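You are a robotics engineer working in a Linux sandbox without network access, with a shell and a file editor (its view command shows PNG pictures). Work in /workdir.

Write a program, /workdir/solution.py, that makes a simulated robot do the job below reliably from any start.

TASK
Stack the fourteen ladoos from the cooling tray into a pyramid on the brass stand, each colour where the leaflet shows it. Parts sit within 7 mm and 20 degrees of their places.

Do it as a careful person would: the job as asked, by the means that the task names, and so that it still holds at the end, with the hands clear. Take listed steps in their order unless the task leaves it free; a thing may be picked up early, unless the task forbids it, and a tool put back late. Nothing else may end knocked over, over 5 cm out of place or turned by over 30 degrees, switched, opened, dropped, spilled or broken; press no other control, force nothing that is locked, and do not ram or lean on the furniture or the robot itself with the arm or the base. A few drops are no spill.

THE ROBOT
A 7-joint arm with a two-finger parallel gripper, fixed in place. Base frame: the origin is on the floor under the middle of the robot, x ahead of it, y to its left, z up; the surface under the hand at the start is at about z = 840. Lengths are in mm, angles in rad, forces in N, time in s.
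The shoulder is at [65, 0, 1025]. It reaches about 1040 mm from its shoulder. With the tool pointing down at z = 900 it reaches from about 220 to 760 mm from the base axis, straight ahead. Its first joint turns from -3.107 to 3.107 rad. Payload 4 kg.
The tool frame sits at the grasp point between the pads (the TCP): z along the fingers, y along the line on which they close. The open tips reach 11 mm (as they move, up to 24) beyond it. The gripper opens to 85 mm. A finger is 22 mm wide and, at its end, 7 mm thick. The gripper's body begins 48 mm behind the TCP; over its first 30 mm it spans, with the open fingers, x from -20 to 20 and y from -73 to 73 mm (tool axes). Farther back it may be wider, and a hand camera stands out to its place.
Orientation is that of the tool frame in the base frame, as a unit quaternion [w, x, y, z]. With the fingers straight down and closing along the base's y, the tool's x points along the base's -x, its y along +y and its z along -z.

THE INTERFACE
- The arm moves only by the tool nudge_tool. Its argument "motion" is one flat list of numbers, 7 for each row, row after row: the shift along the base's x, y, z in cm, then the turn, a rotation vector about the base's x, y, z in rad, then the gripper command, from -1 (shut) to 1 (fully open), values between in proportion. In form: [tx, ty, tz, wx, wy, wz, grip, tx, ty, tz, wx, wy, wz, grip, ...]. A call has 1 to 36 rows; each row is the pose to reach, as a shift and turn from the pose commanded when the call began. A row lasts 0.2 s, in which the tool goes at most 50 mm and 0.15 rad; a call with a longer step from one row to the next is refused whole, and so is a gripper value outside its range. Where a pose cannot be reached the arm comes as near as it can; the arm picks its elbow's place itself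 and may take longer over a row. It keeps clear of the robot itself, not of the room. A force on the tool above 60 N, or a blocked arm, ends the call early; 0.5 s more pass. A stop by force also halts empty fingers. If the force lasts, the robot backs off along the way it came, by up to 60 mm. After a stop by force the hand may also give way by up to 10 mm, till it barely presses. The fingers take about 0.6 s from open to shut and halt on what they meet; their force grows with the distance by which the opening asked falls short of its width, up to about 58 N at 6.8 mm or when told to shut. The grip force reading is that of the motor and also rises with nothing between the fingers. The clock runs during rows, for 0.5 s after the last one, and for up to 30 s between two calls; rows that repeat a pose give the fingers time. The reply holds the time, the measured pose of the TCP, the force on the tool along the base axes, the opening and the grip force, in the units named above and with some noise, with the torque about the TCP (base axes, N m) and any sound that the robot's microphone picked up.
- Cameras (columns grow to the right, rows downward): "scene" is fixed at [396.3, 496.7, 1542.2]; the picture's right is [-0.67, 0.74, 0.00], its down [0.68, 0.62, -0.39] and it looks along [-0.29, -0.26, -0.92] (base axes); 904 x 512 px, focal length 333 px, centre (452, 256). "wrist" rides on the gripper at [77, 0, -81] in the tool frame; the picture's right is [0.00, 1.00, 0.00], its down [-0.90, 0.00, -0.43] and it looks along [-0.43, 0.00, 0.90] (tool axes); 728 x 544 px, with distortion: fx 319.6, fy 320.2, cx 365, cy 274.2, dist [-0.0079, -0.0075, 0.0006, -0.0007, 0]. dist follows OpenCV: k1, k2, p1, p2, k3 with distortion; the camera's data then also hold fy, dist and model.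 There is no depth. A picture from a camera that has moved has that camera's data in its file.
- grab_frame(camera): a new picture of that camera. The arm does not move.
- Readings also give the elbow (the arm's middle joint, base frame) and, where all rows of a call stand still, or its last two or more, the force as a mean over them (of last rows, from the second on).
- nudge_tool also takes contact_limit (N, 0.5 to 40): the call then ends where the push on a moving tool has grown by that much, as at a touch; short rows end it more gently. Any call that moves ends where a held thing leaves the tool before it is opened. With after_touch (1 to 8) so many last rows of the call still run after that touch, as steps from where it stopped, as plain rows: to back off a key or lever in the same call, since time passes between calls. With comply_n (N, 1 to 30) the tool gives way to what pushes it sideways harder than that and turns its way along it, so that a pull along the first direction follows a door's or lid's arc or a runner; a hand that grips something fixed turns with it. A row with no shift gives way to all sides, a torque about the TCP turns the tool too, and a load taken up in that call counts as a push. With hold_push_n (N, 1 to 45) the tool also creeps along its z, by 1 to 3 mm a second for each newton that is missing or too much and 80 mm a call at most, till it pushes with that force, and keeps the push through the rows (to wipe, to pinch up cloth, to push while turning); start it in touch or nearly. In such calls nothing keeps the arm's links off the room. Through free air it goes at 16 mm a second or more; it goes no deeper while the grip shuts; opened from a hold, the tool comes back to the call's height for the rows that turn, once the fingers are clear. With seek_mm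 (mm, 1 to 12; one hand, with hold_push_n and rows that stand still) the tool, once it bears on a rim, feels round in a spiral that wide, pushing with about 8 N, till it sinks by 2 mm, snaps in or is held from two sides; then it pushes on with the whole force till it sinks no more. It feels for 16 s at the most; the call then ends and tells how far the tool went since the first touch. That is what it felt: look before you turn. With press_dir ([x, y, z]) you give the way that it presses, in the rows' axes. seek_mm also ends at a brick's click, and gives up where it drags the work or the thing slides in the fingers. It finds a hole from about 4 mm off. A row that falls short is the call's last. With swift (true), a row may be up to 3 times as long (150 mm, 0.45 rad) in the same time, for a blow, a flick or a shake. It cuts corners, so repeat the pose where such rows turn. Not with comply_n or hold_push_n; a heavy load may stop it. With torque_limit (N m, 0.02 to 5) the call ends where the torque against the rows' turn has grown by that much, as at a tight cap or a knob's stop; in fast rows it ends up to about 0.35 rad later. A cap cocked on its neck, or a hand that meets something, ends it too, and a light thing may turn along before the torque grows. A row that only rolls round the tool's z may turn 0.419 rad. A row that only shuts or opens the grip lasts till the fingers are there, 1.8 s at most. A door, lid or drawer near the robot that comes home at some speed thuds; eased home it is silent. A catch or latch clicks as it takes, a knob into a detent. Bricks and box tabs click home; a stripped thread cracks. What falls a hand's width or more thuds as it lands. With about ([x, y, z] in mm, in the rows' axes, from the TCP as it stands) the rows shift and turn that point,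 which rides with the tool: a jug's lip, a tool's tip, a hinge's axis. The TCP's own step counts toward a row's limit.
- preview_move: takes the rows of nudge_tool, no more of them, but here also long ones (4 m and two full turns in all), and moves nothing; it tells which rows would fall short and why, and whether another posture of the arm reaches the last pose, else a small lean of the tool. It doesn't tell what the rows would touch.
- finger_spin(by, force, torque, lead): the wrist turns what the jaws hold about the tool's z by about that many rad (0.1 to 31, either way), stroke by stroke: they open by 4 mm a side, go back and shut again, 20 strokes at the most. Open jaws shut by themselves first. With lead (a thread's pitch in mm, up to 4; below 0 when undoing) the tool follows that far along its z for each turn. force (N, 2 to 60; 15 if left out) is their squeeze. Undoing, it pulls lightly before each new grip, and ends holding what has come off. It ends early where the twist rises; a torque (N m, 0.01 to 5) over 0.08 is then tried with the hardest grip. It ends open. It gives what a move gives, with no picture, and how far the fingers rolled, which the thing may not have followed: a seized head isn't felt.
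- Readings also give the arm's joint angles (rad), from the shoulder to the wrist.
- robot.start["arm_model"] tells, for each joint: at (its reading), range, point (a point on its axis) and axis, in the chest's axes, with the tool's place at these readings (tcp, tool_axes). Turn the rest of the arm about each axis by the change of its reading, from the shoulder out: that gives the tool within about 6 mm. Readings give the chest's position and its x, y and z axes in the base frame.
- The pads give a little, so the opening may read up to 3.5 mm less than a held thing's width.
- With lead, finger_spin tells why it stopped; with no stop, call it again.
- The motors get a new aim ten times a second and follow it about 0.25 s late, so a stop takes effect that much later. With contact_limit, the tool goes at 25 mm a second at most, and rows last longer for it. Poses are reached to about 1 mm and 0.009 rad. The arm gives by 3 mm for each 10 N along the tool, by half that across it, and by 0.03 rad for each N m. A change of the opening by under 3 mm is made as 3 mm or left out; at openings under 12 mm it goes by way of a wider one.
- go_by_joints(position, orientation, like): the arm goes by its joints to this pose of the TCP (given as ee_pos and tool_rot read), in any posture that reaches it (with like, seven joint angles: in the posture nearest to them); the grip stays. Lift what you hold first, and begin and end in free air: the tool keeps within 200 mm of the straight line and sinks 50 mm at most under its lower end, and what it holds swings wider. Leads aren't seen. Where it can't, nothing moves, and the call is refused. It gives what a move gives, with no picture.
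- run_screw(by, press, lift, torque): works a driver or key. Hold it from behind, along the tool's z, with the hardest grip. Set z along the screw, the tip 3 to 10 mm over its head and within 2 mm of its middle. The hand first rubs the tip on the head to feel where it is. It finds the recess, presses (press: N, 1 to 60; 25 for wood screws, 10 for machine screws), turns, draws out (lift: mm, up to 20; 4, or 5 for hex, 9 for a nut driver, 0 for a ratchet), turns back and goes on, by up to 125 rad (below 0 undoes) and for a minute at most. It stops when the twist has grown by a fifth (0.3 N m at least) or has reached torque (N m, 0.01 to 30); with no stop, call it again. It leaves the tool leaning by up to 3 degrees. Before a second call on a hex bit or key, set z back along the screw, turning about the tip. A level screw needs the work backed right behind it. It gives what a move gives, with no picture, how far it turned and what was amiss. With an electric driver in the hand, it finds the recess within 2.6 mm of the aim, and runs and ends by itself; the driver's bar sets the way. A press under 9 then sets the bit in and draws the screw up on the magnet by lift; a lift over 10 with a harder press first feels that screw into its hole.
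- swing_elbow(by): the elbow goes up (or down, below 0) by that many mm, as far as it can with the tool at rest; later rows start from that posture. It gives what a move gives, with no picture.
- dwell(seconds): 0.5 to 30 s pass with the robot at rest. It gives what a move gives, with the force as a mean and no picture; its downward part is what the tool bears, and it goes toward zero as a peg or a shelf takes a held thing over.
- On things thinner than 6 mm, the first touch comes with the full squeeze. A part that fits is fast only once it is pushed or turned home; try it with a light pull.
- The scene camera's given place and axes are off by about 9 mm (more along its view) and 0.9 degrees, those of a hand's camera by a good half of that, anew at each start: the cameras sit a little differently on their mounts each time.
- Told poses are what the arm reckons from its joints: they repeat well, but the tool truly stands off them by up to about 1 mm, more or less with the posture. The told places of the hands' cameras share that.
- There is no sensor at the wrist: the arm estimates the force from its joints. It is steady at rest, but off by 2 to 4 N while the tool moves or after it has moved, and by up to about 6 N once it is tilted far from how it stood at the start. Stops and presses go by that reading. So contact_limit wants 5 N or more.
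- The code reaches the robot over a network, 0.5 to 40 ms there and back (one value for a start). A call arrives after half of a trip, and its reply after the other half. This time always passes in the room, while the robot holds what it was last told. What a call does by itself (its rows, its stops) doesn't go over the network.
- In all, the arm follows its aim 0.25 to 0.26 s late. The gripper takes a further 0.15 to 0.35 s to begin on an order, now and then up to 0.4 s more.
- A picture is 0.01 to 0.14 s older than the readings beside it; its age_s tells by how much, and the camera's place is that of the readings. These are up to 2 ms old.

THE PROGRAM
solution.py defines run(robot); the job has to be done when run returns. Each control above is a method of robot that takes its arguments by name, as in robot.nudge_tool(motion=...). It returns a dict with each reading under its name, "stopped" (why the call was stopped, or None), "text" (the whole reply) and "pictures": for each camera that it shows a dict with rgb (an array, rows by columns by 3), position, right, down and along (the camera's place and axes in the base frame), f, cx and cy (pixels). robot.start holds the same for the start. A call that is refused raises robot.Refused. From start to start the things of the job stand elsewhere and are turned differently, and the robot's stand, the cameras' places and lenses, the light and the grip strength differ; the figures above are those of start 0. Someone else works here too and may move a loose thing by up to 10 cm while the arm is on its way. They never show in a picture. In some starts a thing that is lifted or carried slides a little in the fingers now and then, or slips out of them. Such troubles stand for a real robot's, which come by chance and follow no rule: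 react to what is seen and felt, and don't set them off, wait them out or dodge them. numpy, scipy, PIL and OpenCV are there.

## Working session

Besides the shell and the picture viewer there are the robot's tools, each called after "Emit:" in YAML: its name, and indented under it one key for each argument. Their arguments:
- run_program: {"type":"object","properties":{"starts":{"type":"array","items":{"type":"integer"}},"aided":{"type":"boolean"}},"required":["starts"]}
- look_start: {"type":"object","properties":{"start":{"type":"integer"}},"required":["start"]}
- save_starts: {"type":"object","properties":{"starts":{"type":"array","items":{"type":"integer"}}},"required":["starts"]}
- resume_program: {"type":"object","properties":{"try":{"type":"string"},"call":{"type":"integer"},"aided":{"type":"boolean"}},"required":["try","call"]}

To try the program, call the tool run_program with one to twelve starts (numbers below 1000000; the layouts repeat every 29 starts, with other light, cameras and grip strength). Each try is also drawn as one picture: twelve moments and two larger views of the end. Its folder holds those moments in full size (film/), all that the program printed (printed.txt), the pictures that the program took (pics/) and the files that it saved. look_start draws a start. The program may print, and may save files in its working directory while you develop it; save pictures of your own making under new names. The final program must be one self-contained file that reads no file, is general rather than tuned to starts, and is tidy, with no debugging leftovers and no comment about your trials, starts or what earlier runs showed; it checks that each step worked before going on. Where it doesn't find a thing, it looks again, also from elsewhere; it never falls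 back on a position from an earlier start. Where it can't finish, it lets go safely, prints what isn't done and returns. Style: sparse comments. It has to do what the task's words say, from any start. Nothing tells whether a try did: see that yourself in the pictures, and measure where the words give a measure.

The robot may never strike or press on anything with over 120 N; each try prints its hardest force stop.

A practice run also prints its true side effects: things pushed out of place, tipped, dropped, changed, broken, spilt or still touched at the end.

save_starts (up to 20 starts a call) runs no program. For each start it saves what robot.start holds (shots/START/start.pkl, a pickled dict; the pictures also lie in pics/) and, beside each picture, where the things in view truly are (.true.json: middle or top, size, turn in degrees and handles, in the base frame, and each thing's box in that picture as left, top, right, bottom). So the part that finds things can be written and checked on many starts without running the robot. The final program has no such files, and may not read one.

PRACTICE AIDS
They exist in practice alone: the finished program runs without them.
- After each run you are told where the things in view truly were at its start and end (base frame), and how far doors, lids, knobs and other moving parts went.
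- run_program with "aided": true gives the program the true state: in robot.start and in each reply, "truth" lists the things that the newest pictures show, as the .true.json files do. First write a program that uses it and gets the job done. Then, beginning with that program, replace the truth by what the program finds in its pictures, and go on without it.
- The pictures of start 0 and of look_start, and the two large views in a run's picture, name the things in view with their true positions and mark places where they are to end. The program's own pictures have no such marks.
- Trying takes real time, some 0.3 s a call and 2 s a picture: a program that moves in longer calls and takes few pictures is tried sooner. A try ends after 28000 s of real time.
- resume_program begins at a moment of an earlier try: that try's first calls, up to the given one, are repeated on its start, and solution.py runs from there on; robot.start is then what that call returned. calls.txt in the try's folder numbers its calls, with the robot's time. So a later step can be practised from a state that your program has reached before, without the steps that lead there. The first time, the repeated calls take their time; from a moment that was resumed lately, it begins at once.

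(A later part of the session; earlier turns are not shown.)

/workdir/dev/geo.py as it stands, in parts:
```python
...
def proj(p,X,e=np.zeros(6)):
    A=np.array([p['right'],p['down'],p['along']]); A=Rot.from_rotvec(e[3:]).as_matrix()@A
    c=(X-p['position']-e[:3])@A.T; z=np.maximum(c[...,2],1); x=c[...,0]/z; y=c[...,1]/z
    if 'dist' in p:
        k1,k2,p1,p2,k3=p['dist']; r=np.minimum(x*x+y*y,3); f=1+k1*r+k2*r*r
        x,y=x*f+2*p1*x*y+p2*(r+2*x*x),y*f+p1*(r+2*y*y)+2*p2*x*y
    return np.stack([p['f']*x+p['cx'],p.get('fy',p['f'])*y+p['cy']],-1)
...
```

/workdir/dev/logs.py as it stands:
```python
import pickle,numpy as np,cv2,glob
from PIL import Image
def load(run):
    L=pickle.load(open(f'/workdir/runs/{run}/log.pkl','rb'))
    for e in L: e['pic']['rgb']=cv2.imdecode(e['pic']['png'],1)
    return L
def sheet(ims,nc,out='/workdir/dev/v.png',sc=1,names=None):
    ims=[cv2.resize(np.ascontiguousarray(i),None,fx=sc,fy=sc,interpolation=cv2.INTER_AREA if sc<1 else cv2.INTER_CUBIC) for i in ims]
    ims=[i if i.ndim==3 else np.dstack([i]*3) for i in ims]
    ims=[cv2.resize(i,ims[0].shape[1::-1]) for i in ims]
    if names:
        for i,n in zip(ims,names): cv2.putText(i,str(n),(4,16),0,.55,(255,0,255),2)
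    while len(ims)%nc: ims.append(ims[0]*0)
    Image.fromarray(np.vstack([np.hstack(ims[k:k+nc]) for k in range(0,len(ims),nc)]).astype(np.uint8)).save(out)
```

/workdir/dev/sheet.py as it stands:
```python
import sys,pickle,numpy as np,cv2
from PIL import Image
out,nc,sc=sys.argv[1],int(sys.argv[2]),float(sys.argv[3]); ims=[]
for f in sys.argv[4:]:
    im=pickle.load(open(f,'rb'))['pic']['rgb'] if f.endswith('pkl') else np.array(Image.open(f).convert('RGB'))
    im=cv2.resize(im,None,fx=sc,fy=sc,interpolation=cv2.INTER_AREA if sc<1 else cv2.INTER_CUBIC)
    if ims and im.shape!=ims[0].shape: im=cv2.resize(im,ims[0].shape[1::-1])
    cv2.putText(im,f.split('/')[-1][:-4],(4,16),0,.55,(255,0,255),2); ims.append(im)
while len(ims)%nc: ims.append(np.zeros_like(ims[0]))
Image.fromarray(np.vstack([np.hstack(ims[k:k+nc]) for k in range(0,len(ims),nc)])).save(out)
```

Emit:
run_program:
  starts: [1,2,3,4,6,9,10,11]
  aided: true

```text
start 1: the program ran to its end; ended at 258 s after 184 calls; force stops 0; side effects: none; picture: runs/015_start1/film.png
truly, at the start (base frame, mm): date and nut ladoo middle [365.0, 582.0, 864.0], turned 96.0 degrees; almond besan ladoo middle [316.0, 632.0, 864.0], turned -14.0 degrees; date and nut ladoo middle [413.0, 630.0, 864.0], turned 57.0 degrees; almond besan ladoo middle [271.0, 388.0, 864.0], turned -120.0 degrees; almond besan ladoo middle [364.0, 680.0, 864.0], turned 62.0 degrees; almond besan ladoo middle [172.0, 487.0, 864.0], turned 166.0 degrees; date and nut ladoo middle [221.0, 438.0, 864.0], turned -34.0 degrees; almond besan ladoo middle [269.0, 486.0, 864.0], turned 168.0 degrees; date and nut ladoo middle [317.0, 534.0, 864.0], turned 30.0 degrees; coconut rava ladoo middle [268.0, 583.0,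 864.0], turned 42.0 degrees; almond besan ladoo middle [415.0, 533.0, 864.0], turned -106.0 degrees; almond besan ladoo middle [319.0, 436.0, 864.0], turned 70.0 degrees; coconut rava ladoo middle [220.0, 535.0, 864.0], turned -89.0 degrees; saffron boondi ladoo middle [367.0, 484.0, 864.0], turned 97.0 degrees; steel sugar bowl middle [608.0, 170.0, 871.0], turned -45.0 degrees; square brass sweet stand middle [459.0, 318.0, 852.0], turned -45.0 degrees
truly, at the end (base frame, mm): date and nut ladoo middle [460.0, 254.0, 876.0], turned 95.0 degrees; almond besan ladoo middle [491.0, 318.0, 899.0], turned 74.0 degrees; date and nut ladoo middle [395.0, 318.0, 876.0], turned 13.0 degrees; almond besan ladoo middle [459.0, 318.0, 876.0], turned -118.0 degrees; almond besan ladoo middle [427.0, 319.0, 900.0], turned 62.0 degrees; almond besan ladoo middle [427.0, 287.0, 876.0], turned -98.0 degrees; date and nut ladoo middle [459.0, 383.0, 876.0], turned -22.0 degrees; almond besan ladoo middle [427.0, 350.0, 876.0], turned 169.0 degrees; date and nut ladoo middle [524.0, 318.0, 876.0], turned 2.0 degrees; coconut rava ladoo middle [459.0, 286.0, 900.0], turned 103.0 degrees; almond besan ladoo middle [491.0, 286.0, 876.0], turned -120.0 degrees; almond besan ladoo middle [491.0, 351.0, 876.0], turned 68.0 degrees; coconut rava ladoo middle [459.0, 351.0, 900.0], turned 121.0 degrees; saffron boondi ladoo middle [460.0, 318.0, 923.0], turned 92.0 degrees; square brass sweet stand middle [459.0, 318.0, 852.0], turned -45.0 degrees; steel sugar bowl middle [608.0, 170.0, 871.0], turned -45.0 degrees
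joints [0.67, 0.372, -0.077, 1.417, 0.026, 1.356, 0.042] None
14
finished [0.464, 0.356, -0.281, 1.389, 0.098, 1.408, 0.042]

start 2: the program ran to its end; ended at 252 s after 184 calls; force stops 0; side effects: none; picture: runs/015_start2/film.png
truly, at the start (base frame, mm): date and nut ladoo middle [684.0, 119.0, 864.0], turned 52.0 degrees; almond besan ladoo middle [682.0, 189.0, 864.0], turned -58.0 degrees; date and nut ladoo middle [752.0, 121.0, 864.0], turned 13.0 degrees; almond besan ladoo middle [481.0, 46.0, 864.0], turned -164.0 degrees; almond besan ladoo middle [750.0, 190.0, 864.0], turned 18.0 degrees; almond besan ladoo middle [478.0, 186.0, 864.0], turned 122.0 degrees; date and nut ladoo middle [480.0, 116.0, 864.0], turned -78.0 degrees; almond besan ladoo middle [548.0, 117.0, 864.0], turned 124.0 degrees; date and nut ladoo middle [616.0, 118.0, 864.0], turned -14.0 degrees; coconut rava ladoo middle [614.0, 188.0, 864.0], turned -2.0 degrees; almond besan ladoo middle [685.0, 49.0, 864.0], turned -150.0 degrees; almond besan ladoo middle [549.0, 47.0, 864.0], turned 26.0 degrees; coconut rava ladoo middle [546.0, 187.0, 864.0], turned -133.0 degrees; saffron boondi ladoo middle [617.0, 48.0, 864.0], turned 53.0 degrees; square brass sweet stand middle [550.0, -100.0, 852.0], turned -90.0 degrees; steel sugar bowl middle [550.0, -310.0, 871.0], turned -90.0 degrees
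truly, at the end (base frame, mm): date and nut ladoo middle [504.0, -146.0, 876.0], turned 52.0 degrees; almond besan ladoo middle [572.0, -122.0, 899.0], turned -54.0 degrees; date and nut ladoo middle [504.0, -54.0, 876.0], turned -33.0 degrees; almond besan ladoo middle [549.0, -99.0, 876.0], turned -166.0 degrees; almond besan ladoo middle [527.0, -77.0, 900.0], turned -27.0 degrees; almond besan ladoo middle [504.0, -100.0, 876.0], turned 123.0 degrees; date and nut ladoo middle [596.0, -145.0, 876.0], turned -99.0 degrees; almond besan ladoo middle [549.0, -54.0, 876.0], turned 124.0 degrees; date and nut ladoo middle [596.0, -54.0, 876.0], turned -45.0 degrees; coconut rava ladoo middle [527.0, -123.0, 900.0], turned 12.0 degrees; almond besan ladoo middle [549.0, -146.0, 876.0], turned -156.0 degrees; almond besan ladoo middle [596.0, -100.0, 876.0], turned 25.0 degrees; coconut rava ladoo middle [573.0, -77.0, 900.0], turned 136.0 degrees; saffron boondi ladoo middle [550.0, -100.0, 923.0], turned 56.0 degrees; square brass sweet stand middle [550.0, -100.0, 852.0], turned -90.0 degrees; steel sugar bowl middle [550.0, -310.0, 871.0], turned -90.0 degrees
joints [-0.209, 0.344, -0.075, 1.457, 0.03, 1.344, 0.131] None
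14
finished [-0.454, 0.339, -0.316, 1.419, 0.101, 1.401, 0.138]

start 3: the program ran to its end; ended at 249 s after 184 calls; force stops 0; side effects: none; picture: runs/015_start3/film.png
truly, at the start (base frame, mm): date and nut ladoo middle [371.0, 630.0, 864.0], turned 97.0 degrees; almond besan ladoo middle [320.0, 679.0, 864.0], turned -13.0 degrees; date and nut ladoo middle [418.0, 679.0, 864.0], turned 59.0 degrees; almond besan ladoo middle [280.0, 434.0, 864.0], turned -118.0 degrees; almond besan ladoo middle [367.0, 728.0, 864.0], turned 64.0 degrees; almond besan ladoo middle [179.0, 531.0, 864.0], turned 167.0 degrees; date and nut ladoo middle [230.0, 483.0, 864.0], turned -33.0 degrees; almond besan ladoo middle [277.0, 532.0, 864.0], turned 169.0 degrees; date and nut ladoo middle [324.0, 581.0, 864.0], turned 31.0 degrees; coconut rava ladoo middle [273.0, 629.0, 864.0], turned 43.0 degrees; almond besan ladoo middle [422.0, 582.0, 864.0], turned -105.0 degrees; almond besan ladoo middle [327.0, 483.0, 864.0], turned 71.0 degrees; coconut rava ladoo middle [226.0, 580.0, 864.0], turned -88.0 degrees; saffron boondi ladoo middle [374.0, 533.0, 864.0], turned 98.0 degrees; square brass sweet stand middle [459.0, 389.0, 852.0], turned -45.0 degrees
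truly, at the end (base frame, mm): date and nut ladoo middle [459.0, 324.0, 876.0], turned 99.0 degrees; almond besan ladoo middle [491.0, 389.0, 899.0], turned -42.0 degrees; date and nut ladoo middle [395.0, 389.0, 876.0], turned 13.0 degrees; almond besan ladoo middle [459.0, 389.0, 876.0], turned -121.0 degrees; almond besan ladoo middle [427.0, 389.0, 900.0], turned 64.0 degrees; almond besan ladoo middle [427.0, 357.0, 876.0], turned 167.0 degrees; date and nut ladoo middle [459.0, 454.0, 876.0], turned -64.0 degrees; almond besan ladoo middle [427.0, 421.0, 876.0], turned 167.0 degrees; date and nut ladoo middle [524.0, 389.0, 876.0], turned 1.0 degrees; coconut rava ladoo middle [459.0, 357.0, 899.0], turned 52.0 degrees; almond besan ladoo middle [492.0, 356.0, 876.0], turned -101.0 degrees; almond besan ladoo middle [492.0, 422.0, 876.0], turned 70.0 degrees; coconut rava ladoo middle [459.0, 421.0, 899.0], turned -80.0 degrees; saffron boondi ladoo middle [459.0, 389.0, 923.0], turned 96.0 degrees; square brass sweet stand middle [459.0, 389.0, 852.0], turned -45.0 degrees; steel sugar bowl middle [608.0, 241.0, 871.0], turned -45.0 degrees
joints [0.866, 0.487, 0.07, 1.234, -0.037, 1.422, -0.016] None
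14
SLID 12 besan [ 0.  0. 17.] [-5.  -0.4 16.8]
finished [0.757, 0.452, -0.019, 1.225, 0.007, 1.463, 0.014]

start 4: the program ran to its end; ended at 251 s after 184 calls; force stops 0; side effects: none; picture: runs/015_start4/film.png
truly, at the start (base frame, mm): date and nut ladoo middle [336.0, 616.0, 864.0], turned 99.0 degrees; almond besan ladoo middle [284.0, 663.0, 864.0], turned -11.0 degrees; date and nut ladoo middle [381.0, 666.0, 864.0], turned 60.0 degrees; almond besan ladoo middle [250.0, 418.0, 864.0], turned -117.0 degrees; almond besan ladoo middle [330.0, 714.0, 864.0], turned 65.0 degrees; almond besan ladoo middle [146.0, 512.0, 864.0], turned 168.0 degrees; date and nut ladoo middle [198.0, 465.0, 864.0], turned -31.0 degrees; almond besan ladoo middle [244.0, 516.0, 864.0], turned 170.0 degrees; date and nut ladoo middle [290.0, 566.0, 864.0], turned 32.0 degrees; coconut rava ladoo middle [238.0, 613.0, 864.0], turned 45.0 degrees; almond besan ladoo middle [387.0, 569.0, 864.0], turned -104.0 degrees; almond besan ladoo middle [296.0, 468.0, 864.0], turned 73.0 degrees; coconut rava ladoo middle [192.0, 563.0, 864.0], turned -86.0 degrees; saffron boondi ladoo middle [342.0, 519.0, 864.0], turned 99.0 degrees; square brass sweet stand middle [424.0, 354.0, 852.0], turned -45.0 degrees
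truly, at the end (base frame, mm): date and nut ladoo middle [424.0, 289.0, 876.0], turned 100.0 degrees; almond besan ladoo middle [456.0, 354.0, 899.0], turned -48.0 degrees; date and nut ladoo middle [360.0, 354.0, 876.0], turned 14.0 degrees; almond besan ladoo middle [392.0, 354.0, 900.0], turned 65.0 degrees; almond besan ladoo middle [392.0, 322.0, 876.0], turned -159.0 degrees; date and nut ladoo middle [424.0, 418.0, 876.0], turned -12.0 degrees; almond besan ladoo middle [392.0, 386.0, 876.0], turned 171.0 degrees; date and nut ladoo middle [489.0, 354.0, 876.0], turned 2.0 degrees; coconut rava ladoo middle [424.0, 321.0, 900.0], turned 67.0 degrees; almond besan ladoo middle [456.0, 321.0, 876.0], turned -121.0 degrees; almond besan ladoo middle [456.0, 386.0, 876.0], turned 73.0 degrees; coconut rava ladoo middle [424.0, 386.0, 900.0], turned -132.0 degrees; saffron boondi ladoo middle [424.0, 354.0, 923.0], turned 98.0 degrees; square brass sweet stand middle [424.0, 354.0, 852.0], turned -45.0 degrees; steel sugar bowl middle [573.0, 205.0, 871.0], turned -45.0 degrees; long steel cooling tray middle [290.0, 566.0, 846.0], turned -42.0 degrees
joints [0.826, 0.368, -0.012, 1.421, 0.007, 1.353, -0.051] None
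14
finished [0.559, 0.354, -0.3, 1.395, 0.101, 1.41, -0.072]

start 6: the program ran to its end; ended at 259 s after 185 calls; force stops 0; side effects: none; picture: runs/015_start6/film.png
truly, at the start (base frame, mm): date and nut ladoo middle [386.0, 601.0, 864.0], turned 104.0 degrees; almond besan ladoo middle [330.0, 643.0, 864.0], turned -6.0 degrees; date and nut ladoo middle [427.0, 655.0, 864.0], turned 65.0 degrees; almond besan ladoo middle [318.0, 396.0, 864.0], turned -112.0 degrees; almond besan ladoo middle [371.0, 697.0, 864.0], turned 70.0 degrees; almond besan ladoo middle [206.0, 481.0, 864.0], turned 173.0 degrees; date and nut ladoo middle [262.0, 438.0, 864.0], turned -26.0 degrees; almond besan ladoo middle [303.0, 492.0, 864.0], turned 175.0 degrees; date and nut ladoo middle [345.0, 546.0, 864.0], turned 37.0 degrees; coconut rava ladoo middle [289.0, 589.0, 864.0], turned 50.0 degrees; almond besan ladoo middle [441.0, 558.0, 864.0], turned -99.0 degrees; almond besan ladoo middle [359.0, 450.0, 864.0], turned 78.0 degrees; coconut rava ladoo middle [248.0, 535.0, 864.0], turned -81.0 degrees; saffron boondi ladoo middle [400.0, 504.0, 864.0], turned 104.0 degrees; square brass sweet stand middle [459.0, 318.0, 852.0], turned -45.0 degrees; long steel cooling tray middle [345.0, 546.0, 846.0], turned -37.0 degrees
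truly, at the end (base frame, mm): date and nut ladoo middle [460.0, 254.0, 876.0], turned 110.0 degrees; almond besan ladoo middle [491.0, 318.0, 899.0], turned -45.0 degrees; date and nut ladoo middle [395.0, 318.0, 876.0], turned 19.0 degrees; almond besan ladoo middle [492.0, 351.0, 876.0], turned -109.0 degrees; almond besan ladoo middle [427.0, 319.0, 900.0], turned 70.0 degrees; almond besan ladoo middle [427.0, 287.0, 876.0], turned 175.0 degrees; date and nut ladoo middle [524.0, 319.0, 876.0], turned -40.0 degrees; almond besan ladoo middle [492.0, 286.0, 876.0], turned 170.0 degrees; date and nut ladoo middle [459.0, 383.0, 876.0], turned -6.0 degrees; coconut rava ladoo middle [459.0, 286.0, 900.0], turned 86.0 degrees; almond besan ladoo middle [427.0, 351.0, 876.0], turned -138.0 degrees; coconut rava ladoo middle [459.0, 351.0, 900.0], turned -103.0 degrees; saffron boondi ladoo middle [459.0, 318.0, 923.0], turned 104.0 degrees; square brass sweet stand middle [459.0, 318.0, 852.0], turned -45.0 degrees; steel sugar bowl middle [608.0, 170.0, 871.0], turned -45.0 degrees; long steel cooling tray middle [345.0, 546.0, 846.0], turned -37.0 degrees
joints [0.703, 0.363, -0.026, 1.426, 0.007, 1.349, 0.058] None
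14
finished [0.501, 0.353, -0.225, 1.391, 0.08, 1.407, 0.058]

start 9: the program ran to its end; ended at 253 s after 185 calls; force stops 0; side effects: none; picture: runs/015_start9/film.png
truly, at the start (base frame, mm): date and nut ladoo middle [381.0, 562.0, 864.0], turned 99.0 degrees; almond besan ladoo middle [328.0, 608.0, 864.0], turned -10.0 degrees; date and nut ladoo middle [426.0, 613.0, 864.0], turned 61.0 degrees; almond besan ladoo middle [298.0, 363.0, 864.0], turned -116.0 degrees; almond besan ladoo middle [373.0, 659.0, 864.0], turned 66.0 degrees; almond besan ladoo middle [193.0, 455.0, 864.0], turned 169.0 degrees; date and nut ladoo middle [246.0, 409.0, 864.0], turned -31.0 degrees; almond besan ladoo middle [291.0, 460.0, 864.0], turned 171.0 degrees; date and nut ladoo middle [336.0, 511.0, 864.0], turned 33.0 degrees; coconut rava ladoo middle [283.0, 557.0, 864.0], turned 46.0 degrees; almond besan ladoo middle [433.0, 515.0, 864.0], turned -103.0 degrees; almond besan ladoo middle [343.0, 414.0, 864.0], turned 74.0 degrees; coconut rava ladoo middle [238.0, 506.0, 864.0], turned -85.0 degrees; saffron boondi ladoo middle [388.0, 465.0, 864.0], turned 100.0 degrees; long steel cooling tray middle [336.0, 511.0, 846.0], turned -41.0 degrees; square brass sweet stand middle [459.0, 318.0, 852.0], turned -45.0 degrees
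truly, at the end (base frame, mm): date and nut ladoo middle [460.0, 254.0, 876.0], turned 99.0 degrees; almond besan ladoo middle [491.0, 318.0, 899.0], turned -16.0 degrees; date and nut ladoo middle [395.0, 318.0, 876.0], turned 15.0 degrees; almond besan ladoo middle [459.0, 318.0, 876.0], turned -121.0 degrees; almond besan ladoo middle [427.0, 318.0, 900.0], turned 67.0 degrees; almond besan ladoo middle [427.0, 286.0, 876.0], turned 169.0 degrees; date and nut ladoo middle [459.0, 383.0, 876.0], turned -52.0 degrees; almond besan ladoo middle [427.0, 350.0, 876.0], turned 172.0 degrees; date and nut ladoo middle [524.0, 318.0, 876.0], turned 3.0 degrees; coconut rava ladoo middle [460.0, 286.0, 900.0], turned 40.0 degrees; almond besan ladoo middle [492.0, 286.0, 876.0], turned -98.0 degrees; almond besan ladoo middle [492.0, 351.0, 876.0], turned 77.0 degrees; coconut rava ladoo middle [459.0, 351.0, 900.0], turned -142.0 degrees; saffron boondi ladoo middle [459.0, 318.0, 923.0], turned 99.0 degrees; square brass sweet stand middle [459.0, 318.0, 852.0], turned -45.0 degrees; steel sugar bowl middle [608.0, 170.0, 871.0], turned -45.0 degrees
joints [0.696, 0.372, -0.038, 1.415, 0.012, 1.36, 0.058] None
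14
finished [0.473, 0.354, -0.267, 1.389, 0.093, 1.408, 0.044]

start 10: the program ran to its end; ended at 255 s after 186 calls; force stops 0; side effects: none; picture: runs/015_start10/film.png
truly, at the start (base frame, mm): date and nut ladoo middle [369.0, 619.0, 864.0], turned 97.0 degrees; almond besan ladoo middle [319.0, 668.0, 864.0], turned -13.0 degrees; date and nut ladoo middle [416.0, 668.0, 864.0], turned 58.0 degrees; almond besan ladoo middle [277.0, 424.0, 864.0], turned -119.0 degrees; almond besan ladoo middle [366.0, 716.0, 864.0], turned 63.0 degrees; almond besan ladoo middle [176.0, 521.0, 864.0], turned 166.0 degrees; date and nut ladoo middle [227.0, 473.0, 864.0], turned -33.0 degrees; almond besan ladoo middle [274.0, 521.0, 864.0], turned 168.0 degrees; date and nut ladoo middle [321.0, 570.0, 864.0], turned 30.0 degrees; coconut rava ladoo middle [271.0, 619.0, 864.0], turned 43.0 degrees; almond besan ladoo middle [419.0, 570.0, 864.0], turned -105.0 degrees; almond besan ladoo middle [324.0, 473.0, 864.0], turned 71.0 degrees; coconut rava ladoo middle [224.0, 570.0, 864.0], turned -88.0 degrees; saffron boondi ladoo middle [372.0, 521.0, 864.0], turned 98.0 degrees
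truly, at the end (base frame, mm): date and nut ladoo middle [424.0, 289.0, 876.0], turned 97.0 degrees; almond besan ladoo middle [456.0, 354.0, 899.0], turned -33.0 degrees; date and nut ladoo middle [360.0, 354.0, 876.0], turned -2.0 degrees; almond besan ladoo middle [391.0, 354.0, 900.0], turned 79.0 degrees; almond besan ladoo middle [391.0, 322.0, 876.0], turned 173.0 degrees; date and nut ladoo middle [489.0, 354.0, 876.0], turned -56.0 degrees; almond besan ladoo middle [392.0, 386.0, 876.0], turned 168.0 degrees; date and nut ladoo middle [424.0, 418.0, 876.0], turned 2.0 degrees; coconut rava ladoo middle [424.0, 321.0, 900.0], turned 65.0 degrees; almond besan ladoo middle [456.0, 321.0, 876.0], turned -101.0 degrees; almond besan ladoo middle [456.0, 387.0, 876.0], turned 69.0 degrees; coconut rava ladoo middle [424.0, 386.0, 900.0], turned -95.0 degrees; saffron boondi ladoo middle [424.0, 354.0, 923.0], turned 97.0 degrees; square brass sweet stand middle [424.0, 354.0, 852.0], turned -45.0 degrees; steel sugar bowl middle [573.0, 205.0, 871.0], turned -45.0 degrees; long steel cooling tray middle [321.0, 570.0, 846.0], turned -44.0 degrees
joints [0.829, 0.367, -0.002, 1.422, 0.0, 1.351, -0.044] None
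14
finished [0.59, 0.347, -0.258, 1.401, 0.089, 1.401, -0.063]

start 11: the program ran to its end; ended at 250 s after 184 calls; force stops 0; side effects: none; picture: runs/015_start11/film.png
truly, at the start (base frame, mm): date and nut ladoo middle [366.0, 600.0, 864.0], turned 97.0 degrees; almond besan ladoo middle [315.0, 649.0, 864.0], turned -12.0 degrees; date and nut ladoo middle [413.0, 650.0, 864.0], turned 59.0 degrees; almond besan ladoo middle [276.0, 404.0, 864.0], turned -118.0 degrees; almond besan ladoo middle [362.0, 698.0, 864.0], turned 64.0 degrees; almond besan ladoo middle [174.0, 501.0, 864.0], turned 167.0 degrees; date and nut ladoo middle [225.0, 453.0, 864.0], turned -33.0 degrees; almond besan ladoo middle [272.0, 502.0, 864.0], turned 169.0 degrees; date and nut ladoo middle [319.0, 551.0, 864.0], turned 31.0 degrees; coconut rava ladoo middle [268.0, 599.0, 864.0], turned 43.0 degrees; almond besan ladoo middle [416.0, 552.0, 864.0], turned -105.0 degrees; almond besan ladoo middle [323.0, 454.0, 864.0], turned 72.0 degrees; coconut rava ladoo middle [221.0, 550.0, 864.0], turned -87.0 degrees; saffron boondi ladoo middle [370.0, 503.0, 864.0], turned 98.0 degrees; square brass sweet stand middle [424.0, 354.0, 852.0], turned -45.0 degrees; steel sugar bowl middle [573.0, 205.0, 871.0], turned -45.0 degrees
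truly, at the end (base frame, mm): date and nut ladoo middle [424.0, 289.0, 876.0], turned 98.0 degrees; almond besan ladoo middle [456.0, 354.0, 899.0], turned -17.0 degrees; date and nut ladoo middle [360.0, 354.0, 876.0], turned 12.0 degrees; almond besan ladoo middle [423.0, 354.0, 876.0], turned -119.0 degrees; almond besan ladoo middle [391.0, 354.0, 900.0], turned 66.0 degrees; almond besan ladoo middle [391.0, 322.0, 876.0], turned 167.0 degrees; date and nut ladoo middle [489.0, 354.0, 876.0], turned -56.0 degrees; almond besan ladoo middle [391.0, 386.0, 876.0], turned 170.0 degrees; date and nut ladoo middle [424.0, 418.0, 876.0], turned 2.0 degrees; coconut rava ladoo middle [424.0, 321.0, 900.0], turned 42.0 degrees; almond besan ladoo middle [456.0, 321.0, 876.0], turned -113.0 degrees; almond besan ladoo middle [456.0, 386.0, 876.0], turned 69.0 degrees; coconut rava ladoo middle [424.0, 386.0, 900.0], turned -177.0 degrees; saffron boondi ladoo middle [424.0, 354.0, 923.0], turned 98.0 degrees; square brass sweet stand middle [424.0, 354.0, 852.0], turned -45.0 degrees; steel sugar bowl middle [573.0, 205.0, 871.0], turned -45.0 degrees
joints [0.841, 0.368, 0.012, 1.421, -0.005, 1.356, -0.038] None
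14
finished [0.592, 0.347, -0.255, 1.4, 0.086, 1.403, -0.061]
```

```bash
cd /workdir && cat > dev/t2.py <<'EOF'
import sys; sys.path.insert(0,'dev')
from logs import *
from geo import proj
import json
rows={}
for run in sorted(glob.glob('runs/01[45]*')):
    L=load(run[5:]); 
    lad=lambda e:np.array([t['centre'] for t in e['truth'] if t['name'].endswith('ladoo')])
    a=lad(L[0]); b=lad([e for e in L if e['tag']=='cal4'][0])
    if len(a): d=np.linalg.norm(a[:,None]-b,axis=2).min(1).max()
    c=[e for e in L if e['tag']=='cal4'][0]; p=c['pic']; out=''
    for k in('besan','date','coconut','saffron'):
        X=np.array([t['centre'] for t in c['truth'] if t['name'].endswith('ladoo') and k in t['name']]); uv=proj(p,X).round().astype(int)
        col=np.array([np.median(p['rgb'][v-6:v+7,u-6:u+7].reshape(-1,3),0) for u,v in uv]); out+=' %s %s'%(k,np.median(col,0).astype(int))
    fing=np.median(p['rgb'][480:500,120:150].reshape(-1,3),0)
    print(run[5:],'moved',d.round(1),out,'noise',np.round((p['rgb'][480:500,120:150,1]-cv2.blur(p['rgb'][...,1].astype(float),(5,5))[480:500,120:150]).std(),1),round(p['f']))
EOF
python dev/t2.py
```

```text
014_start0 moved 0.0  besan [196 154  65] date [88 54 33] coconut [228 216 197] saffron [208 110  24] noise 11.5 320
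014_start15 moved 0.0  besan [176 143  62] date [78 48 31] coconut [212 208 196] saffron [198 109  30] noise 3.1 320
014_start16 moved 0.0  besan [187 150  59] date [87 55 34] coconut [210 204 181] saffron [187  98  19] noise 2.5 320
014_start17 moved 0.0  besan [201 165  70] date [90 58 38] coconut [229 224 206] saffron [223 124  33] noise 2.2 320
014_start22 moved 0.0  besan [182 144  62] date [85 51 32] coconut [217 204 192] saffron [183  93  21] noise 1.1 320
014_start26 moved 0.0  besan [221 163  66] date [105  59  34] coconut [249 225 202] saffron [219 104  19] noise 3.4 320
015_start1 moved 0.0  besan [176 146  64] date [82 53 34] coconut [222 222 210] saffron [181  96  20] noise 1.9 320
015_start10 moved 0.0  besan [203 171  75] date [87 58 39] coconut [235 236 224] saffron [216 119  30] noise 0.7 320
015_start11 moved 0.0  besan [205 157  66] date [86 51 31] coconut [247 229 211] saffron [215 108  24] noise 3.9 320
015_start2 moved 0.0  besan [185 154  67] date [79 51 35] coconut [217 216 206] saffron [197 108  27] noise 1.8 320
015_start3 moved 0.0  besan [174 149  69] date [84 56 38] coconut [210 215 210] saffron [172  94  19] noise 1.8 320
015_start4 moved 0.0  besan [167 130  51] date [76 45 25] coconut [204 192 168] saffron [175  89  16] noise 1.5 320
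015_start6 moved 0.0  besan [184 151  66] date [88 58 39] coconut [221 217 203] saffron [195 105  23] noise 1.0 320
015_start9 moved 0.0  besan [216 165  66] date [94 56 34] coconut [248 230 206] saffron [218 109  22] noise 6.2 320
```

View /workdir/dev/leaf.png

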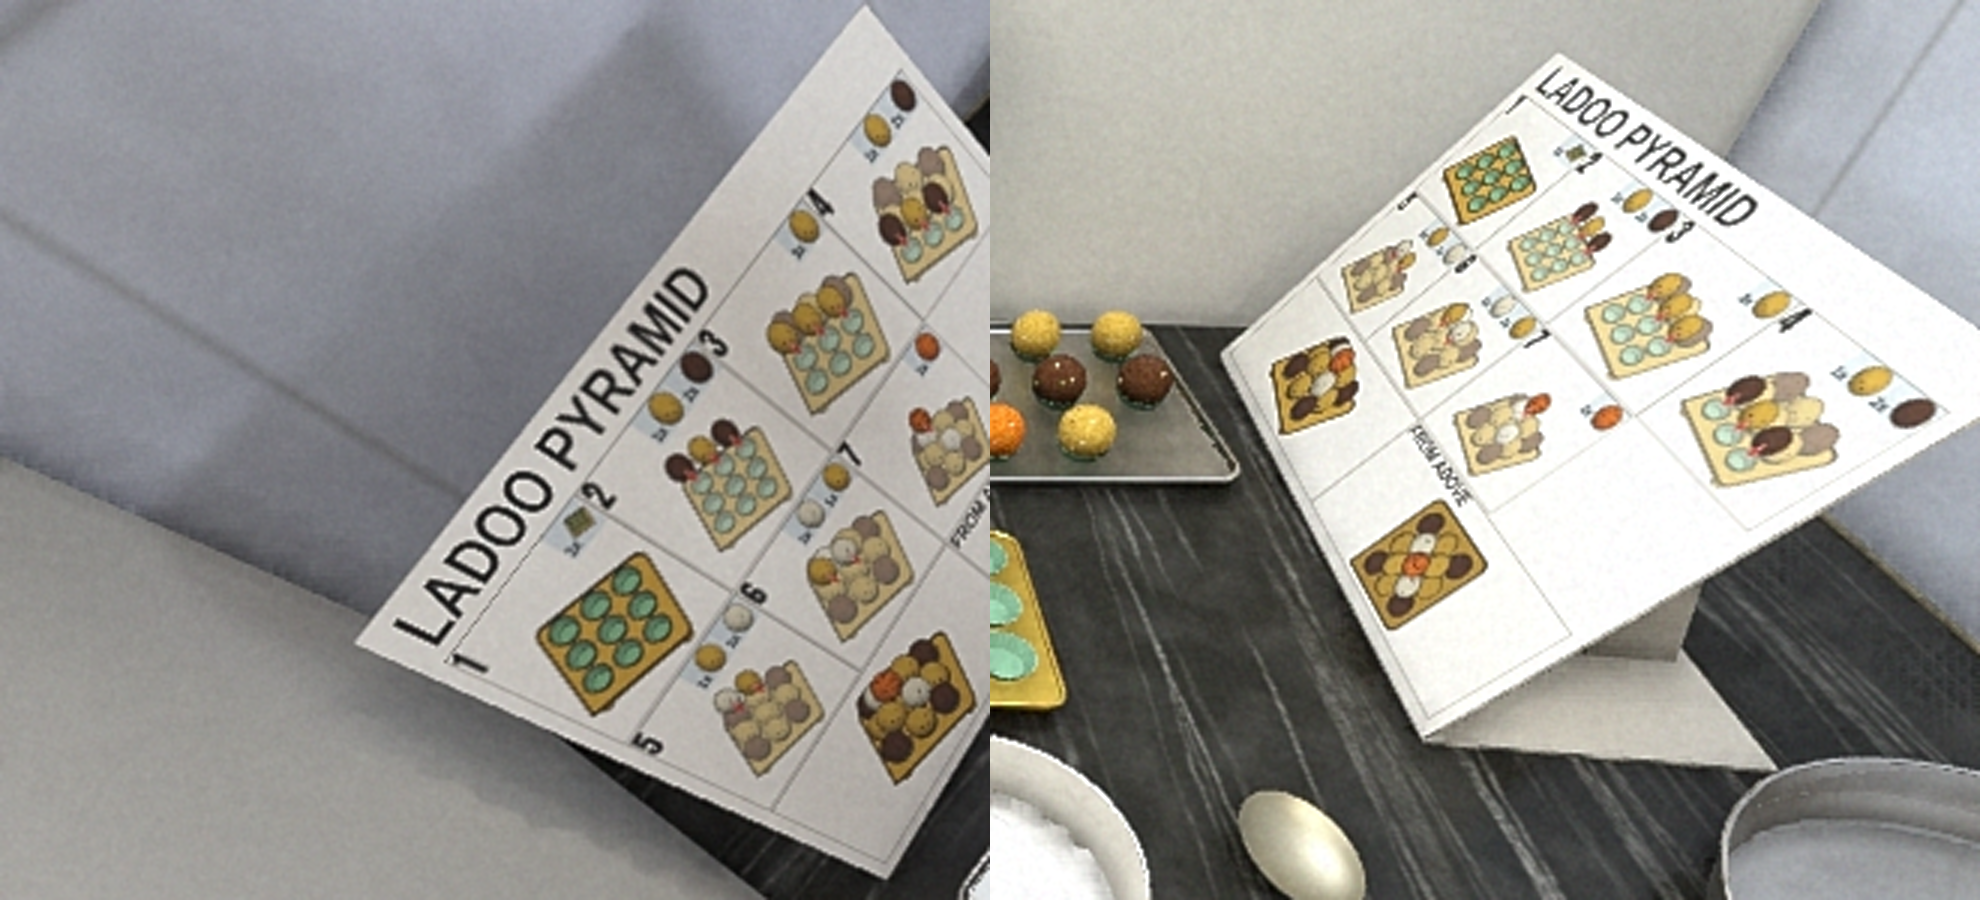

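```bash
cd /workdir && ls runs/015_start2 runs/015_start2/film && python -c "
from PIL import Image
im=Image.open('runs/015_start2/film.png'); print(im.size)
import sys; sys.path.insert(0,'dev')
from logs import *
L=load('015_start2')
ims=[e for e in L if e['tag'] in('hover9','hover12','hover8','hover2','cal4','start')]
sheet([e['pic']['rgb'] for e in ims],4,names=[e['tag'] for e in ims],sc=.6)
"; cat shots/2/pics/000_scene.true.json | python -c "
import json,sys
d=json.load(sys.stdin); print(d.keys()); print([ (t['name'],t.keys()) for t in d['things']][-3:])"
```

```text
runs/015_start2:
calls.txt
film
film.png
log.pkl
pics
printed.txt
solution.py

runs/015_start2/film:
00_0s.png
01_16s.png
02_35s.png
03_56s.png
04_74s.png
05_90s.png
06_110s.png
07_131s.png
08_156s.png
09_183s.png
10_218s.png
11_252s.png
(1280, 1000)
dict_keys(['time_s', 'things'])
[('saffron boondi ladoo', dict_keys(['name', 'centre', 'size', 'yaw', 'tilt', 'foot_top_z', 'box'])), ('square brass sweet stand', dict_keys(['name', 'centre', 'size', 'yaw', 'tilt', 'foot_top_z', 'box'])), ('steel sugar bowl', dict_keys(['name', 'centre', 'size', 'yaw', 'tilt', 'foot_top_z', 'box']))]
```

View /workdir/runs/015_start2/film.png

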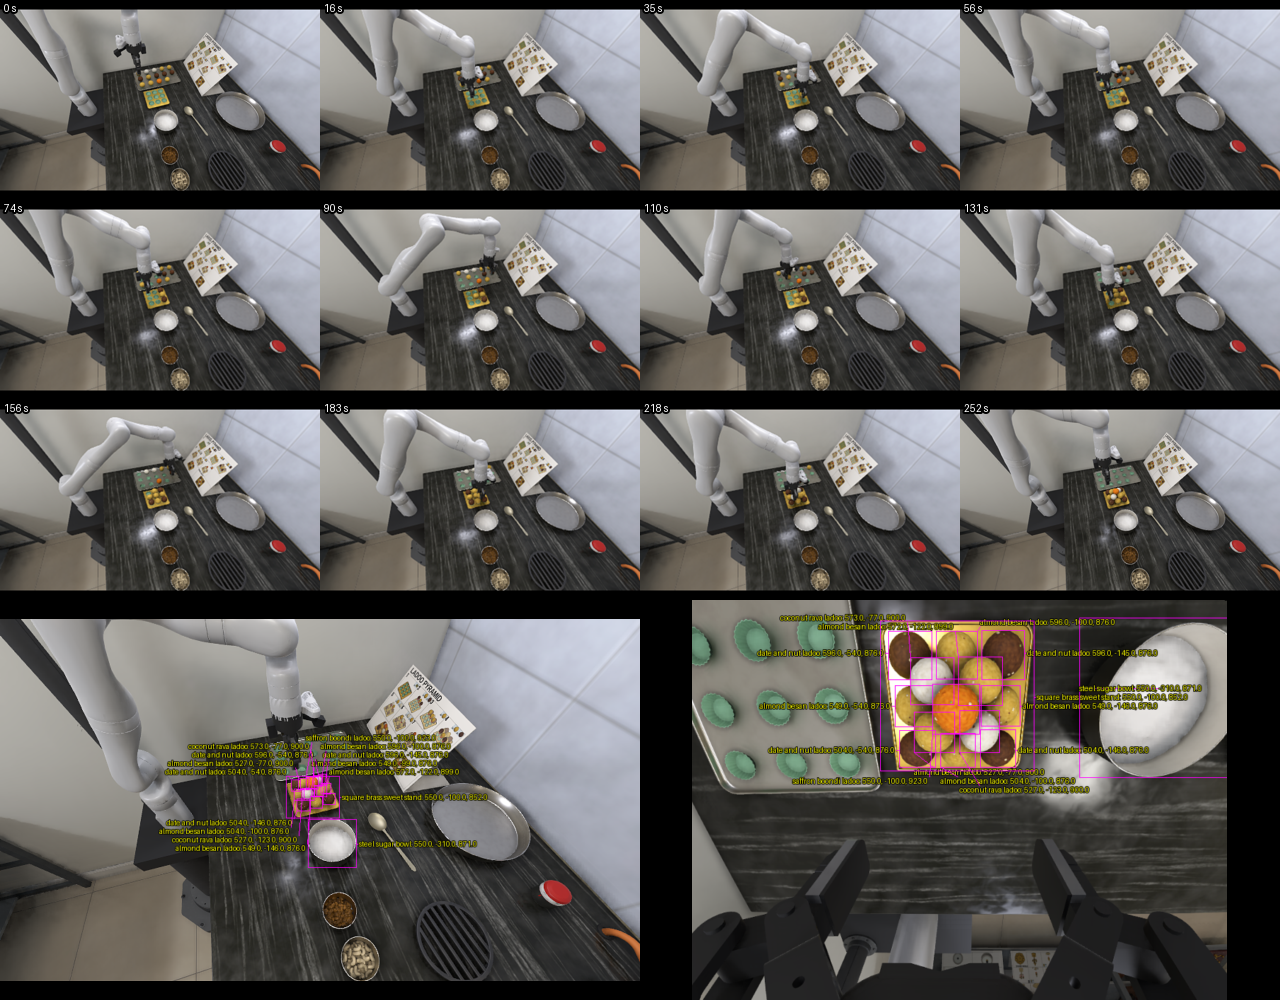

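```bash
cd /workdir && python -c "
import sys; sys.path.insert(0,'dev')
from logs import *
from geo import proj
import os
for r in ('004','005','006','007','008'): print(r,os.listdir(glob.glob('runs/'+r+'*')[0]), len(glob.glob('runs/'+r+'*/pics/*png')))
"; grep -n "leaf" dev/e*.py | head
```

```text
004 ['film', 'g37.pkl', 'd2.pkl', 'calls.txt', 'd.pkl', 'solution.py', 'c.pkl', 'g60.pkl', 'a.pkl', 'g30.pkl', 'g55.pkl', 'g46.pkl', 'b.pkl', 'g40.pkl', 'g85.pkl', 'printed.txt', 'g43.pkl', 'g70.pkl', 'pics', 'g50.pkl', 'g20.pkl', 'b2.pkl', 'g0.pkl', 'film.png'] 20
005 ['film', 'grip.pkl', 'calls.txt', 'solution.py', 'hover.pkl', 'low.pkl', 'printed.txt', 'low2.pkl', 'lift.pkl', 'pics', 'over.pkl', 'at.pkl', 'film.png', 'done.pkl'] 10
006 ['film', 'calls.txt', 'solution.py', 's3.pkl', 's1.pkl', 's2.pkl', 'printed.txt', 'pics', 'film.png'] 5
007 ['end.pkl', 'film', 'calls.txt', 'solution.py', 'printed.txt', 'pics', 'film.png'] 3
008 ['end.pkl', 'film', 'calls.txt', 'solution.py', 'printed.txt', 'pics', 'film.png'] 3
```

```bash
cd /workdir && python dev/sheet.py dev/v.png 3 0.8 runs/004_start7/{a,b,b2,c,d,d2}.pkl
```

```text
(no output)
```

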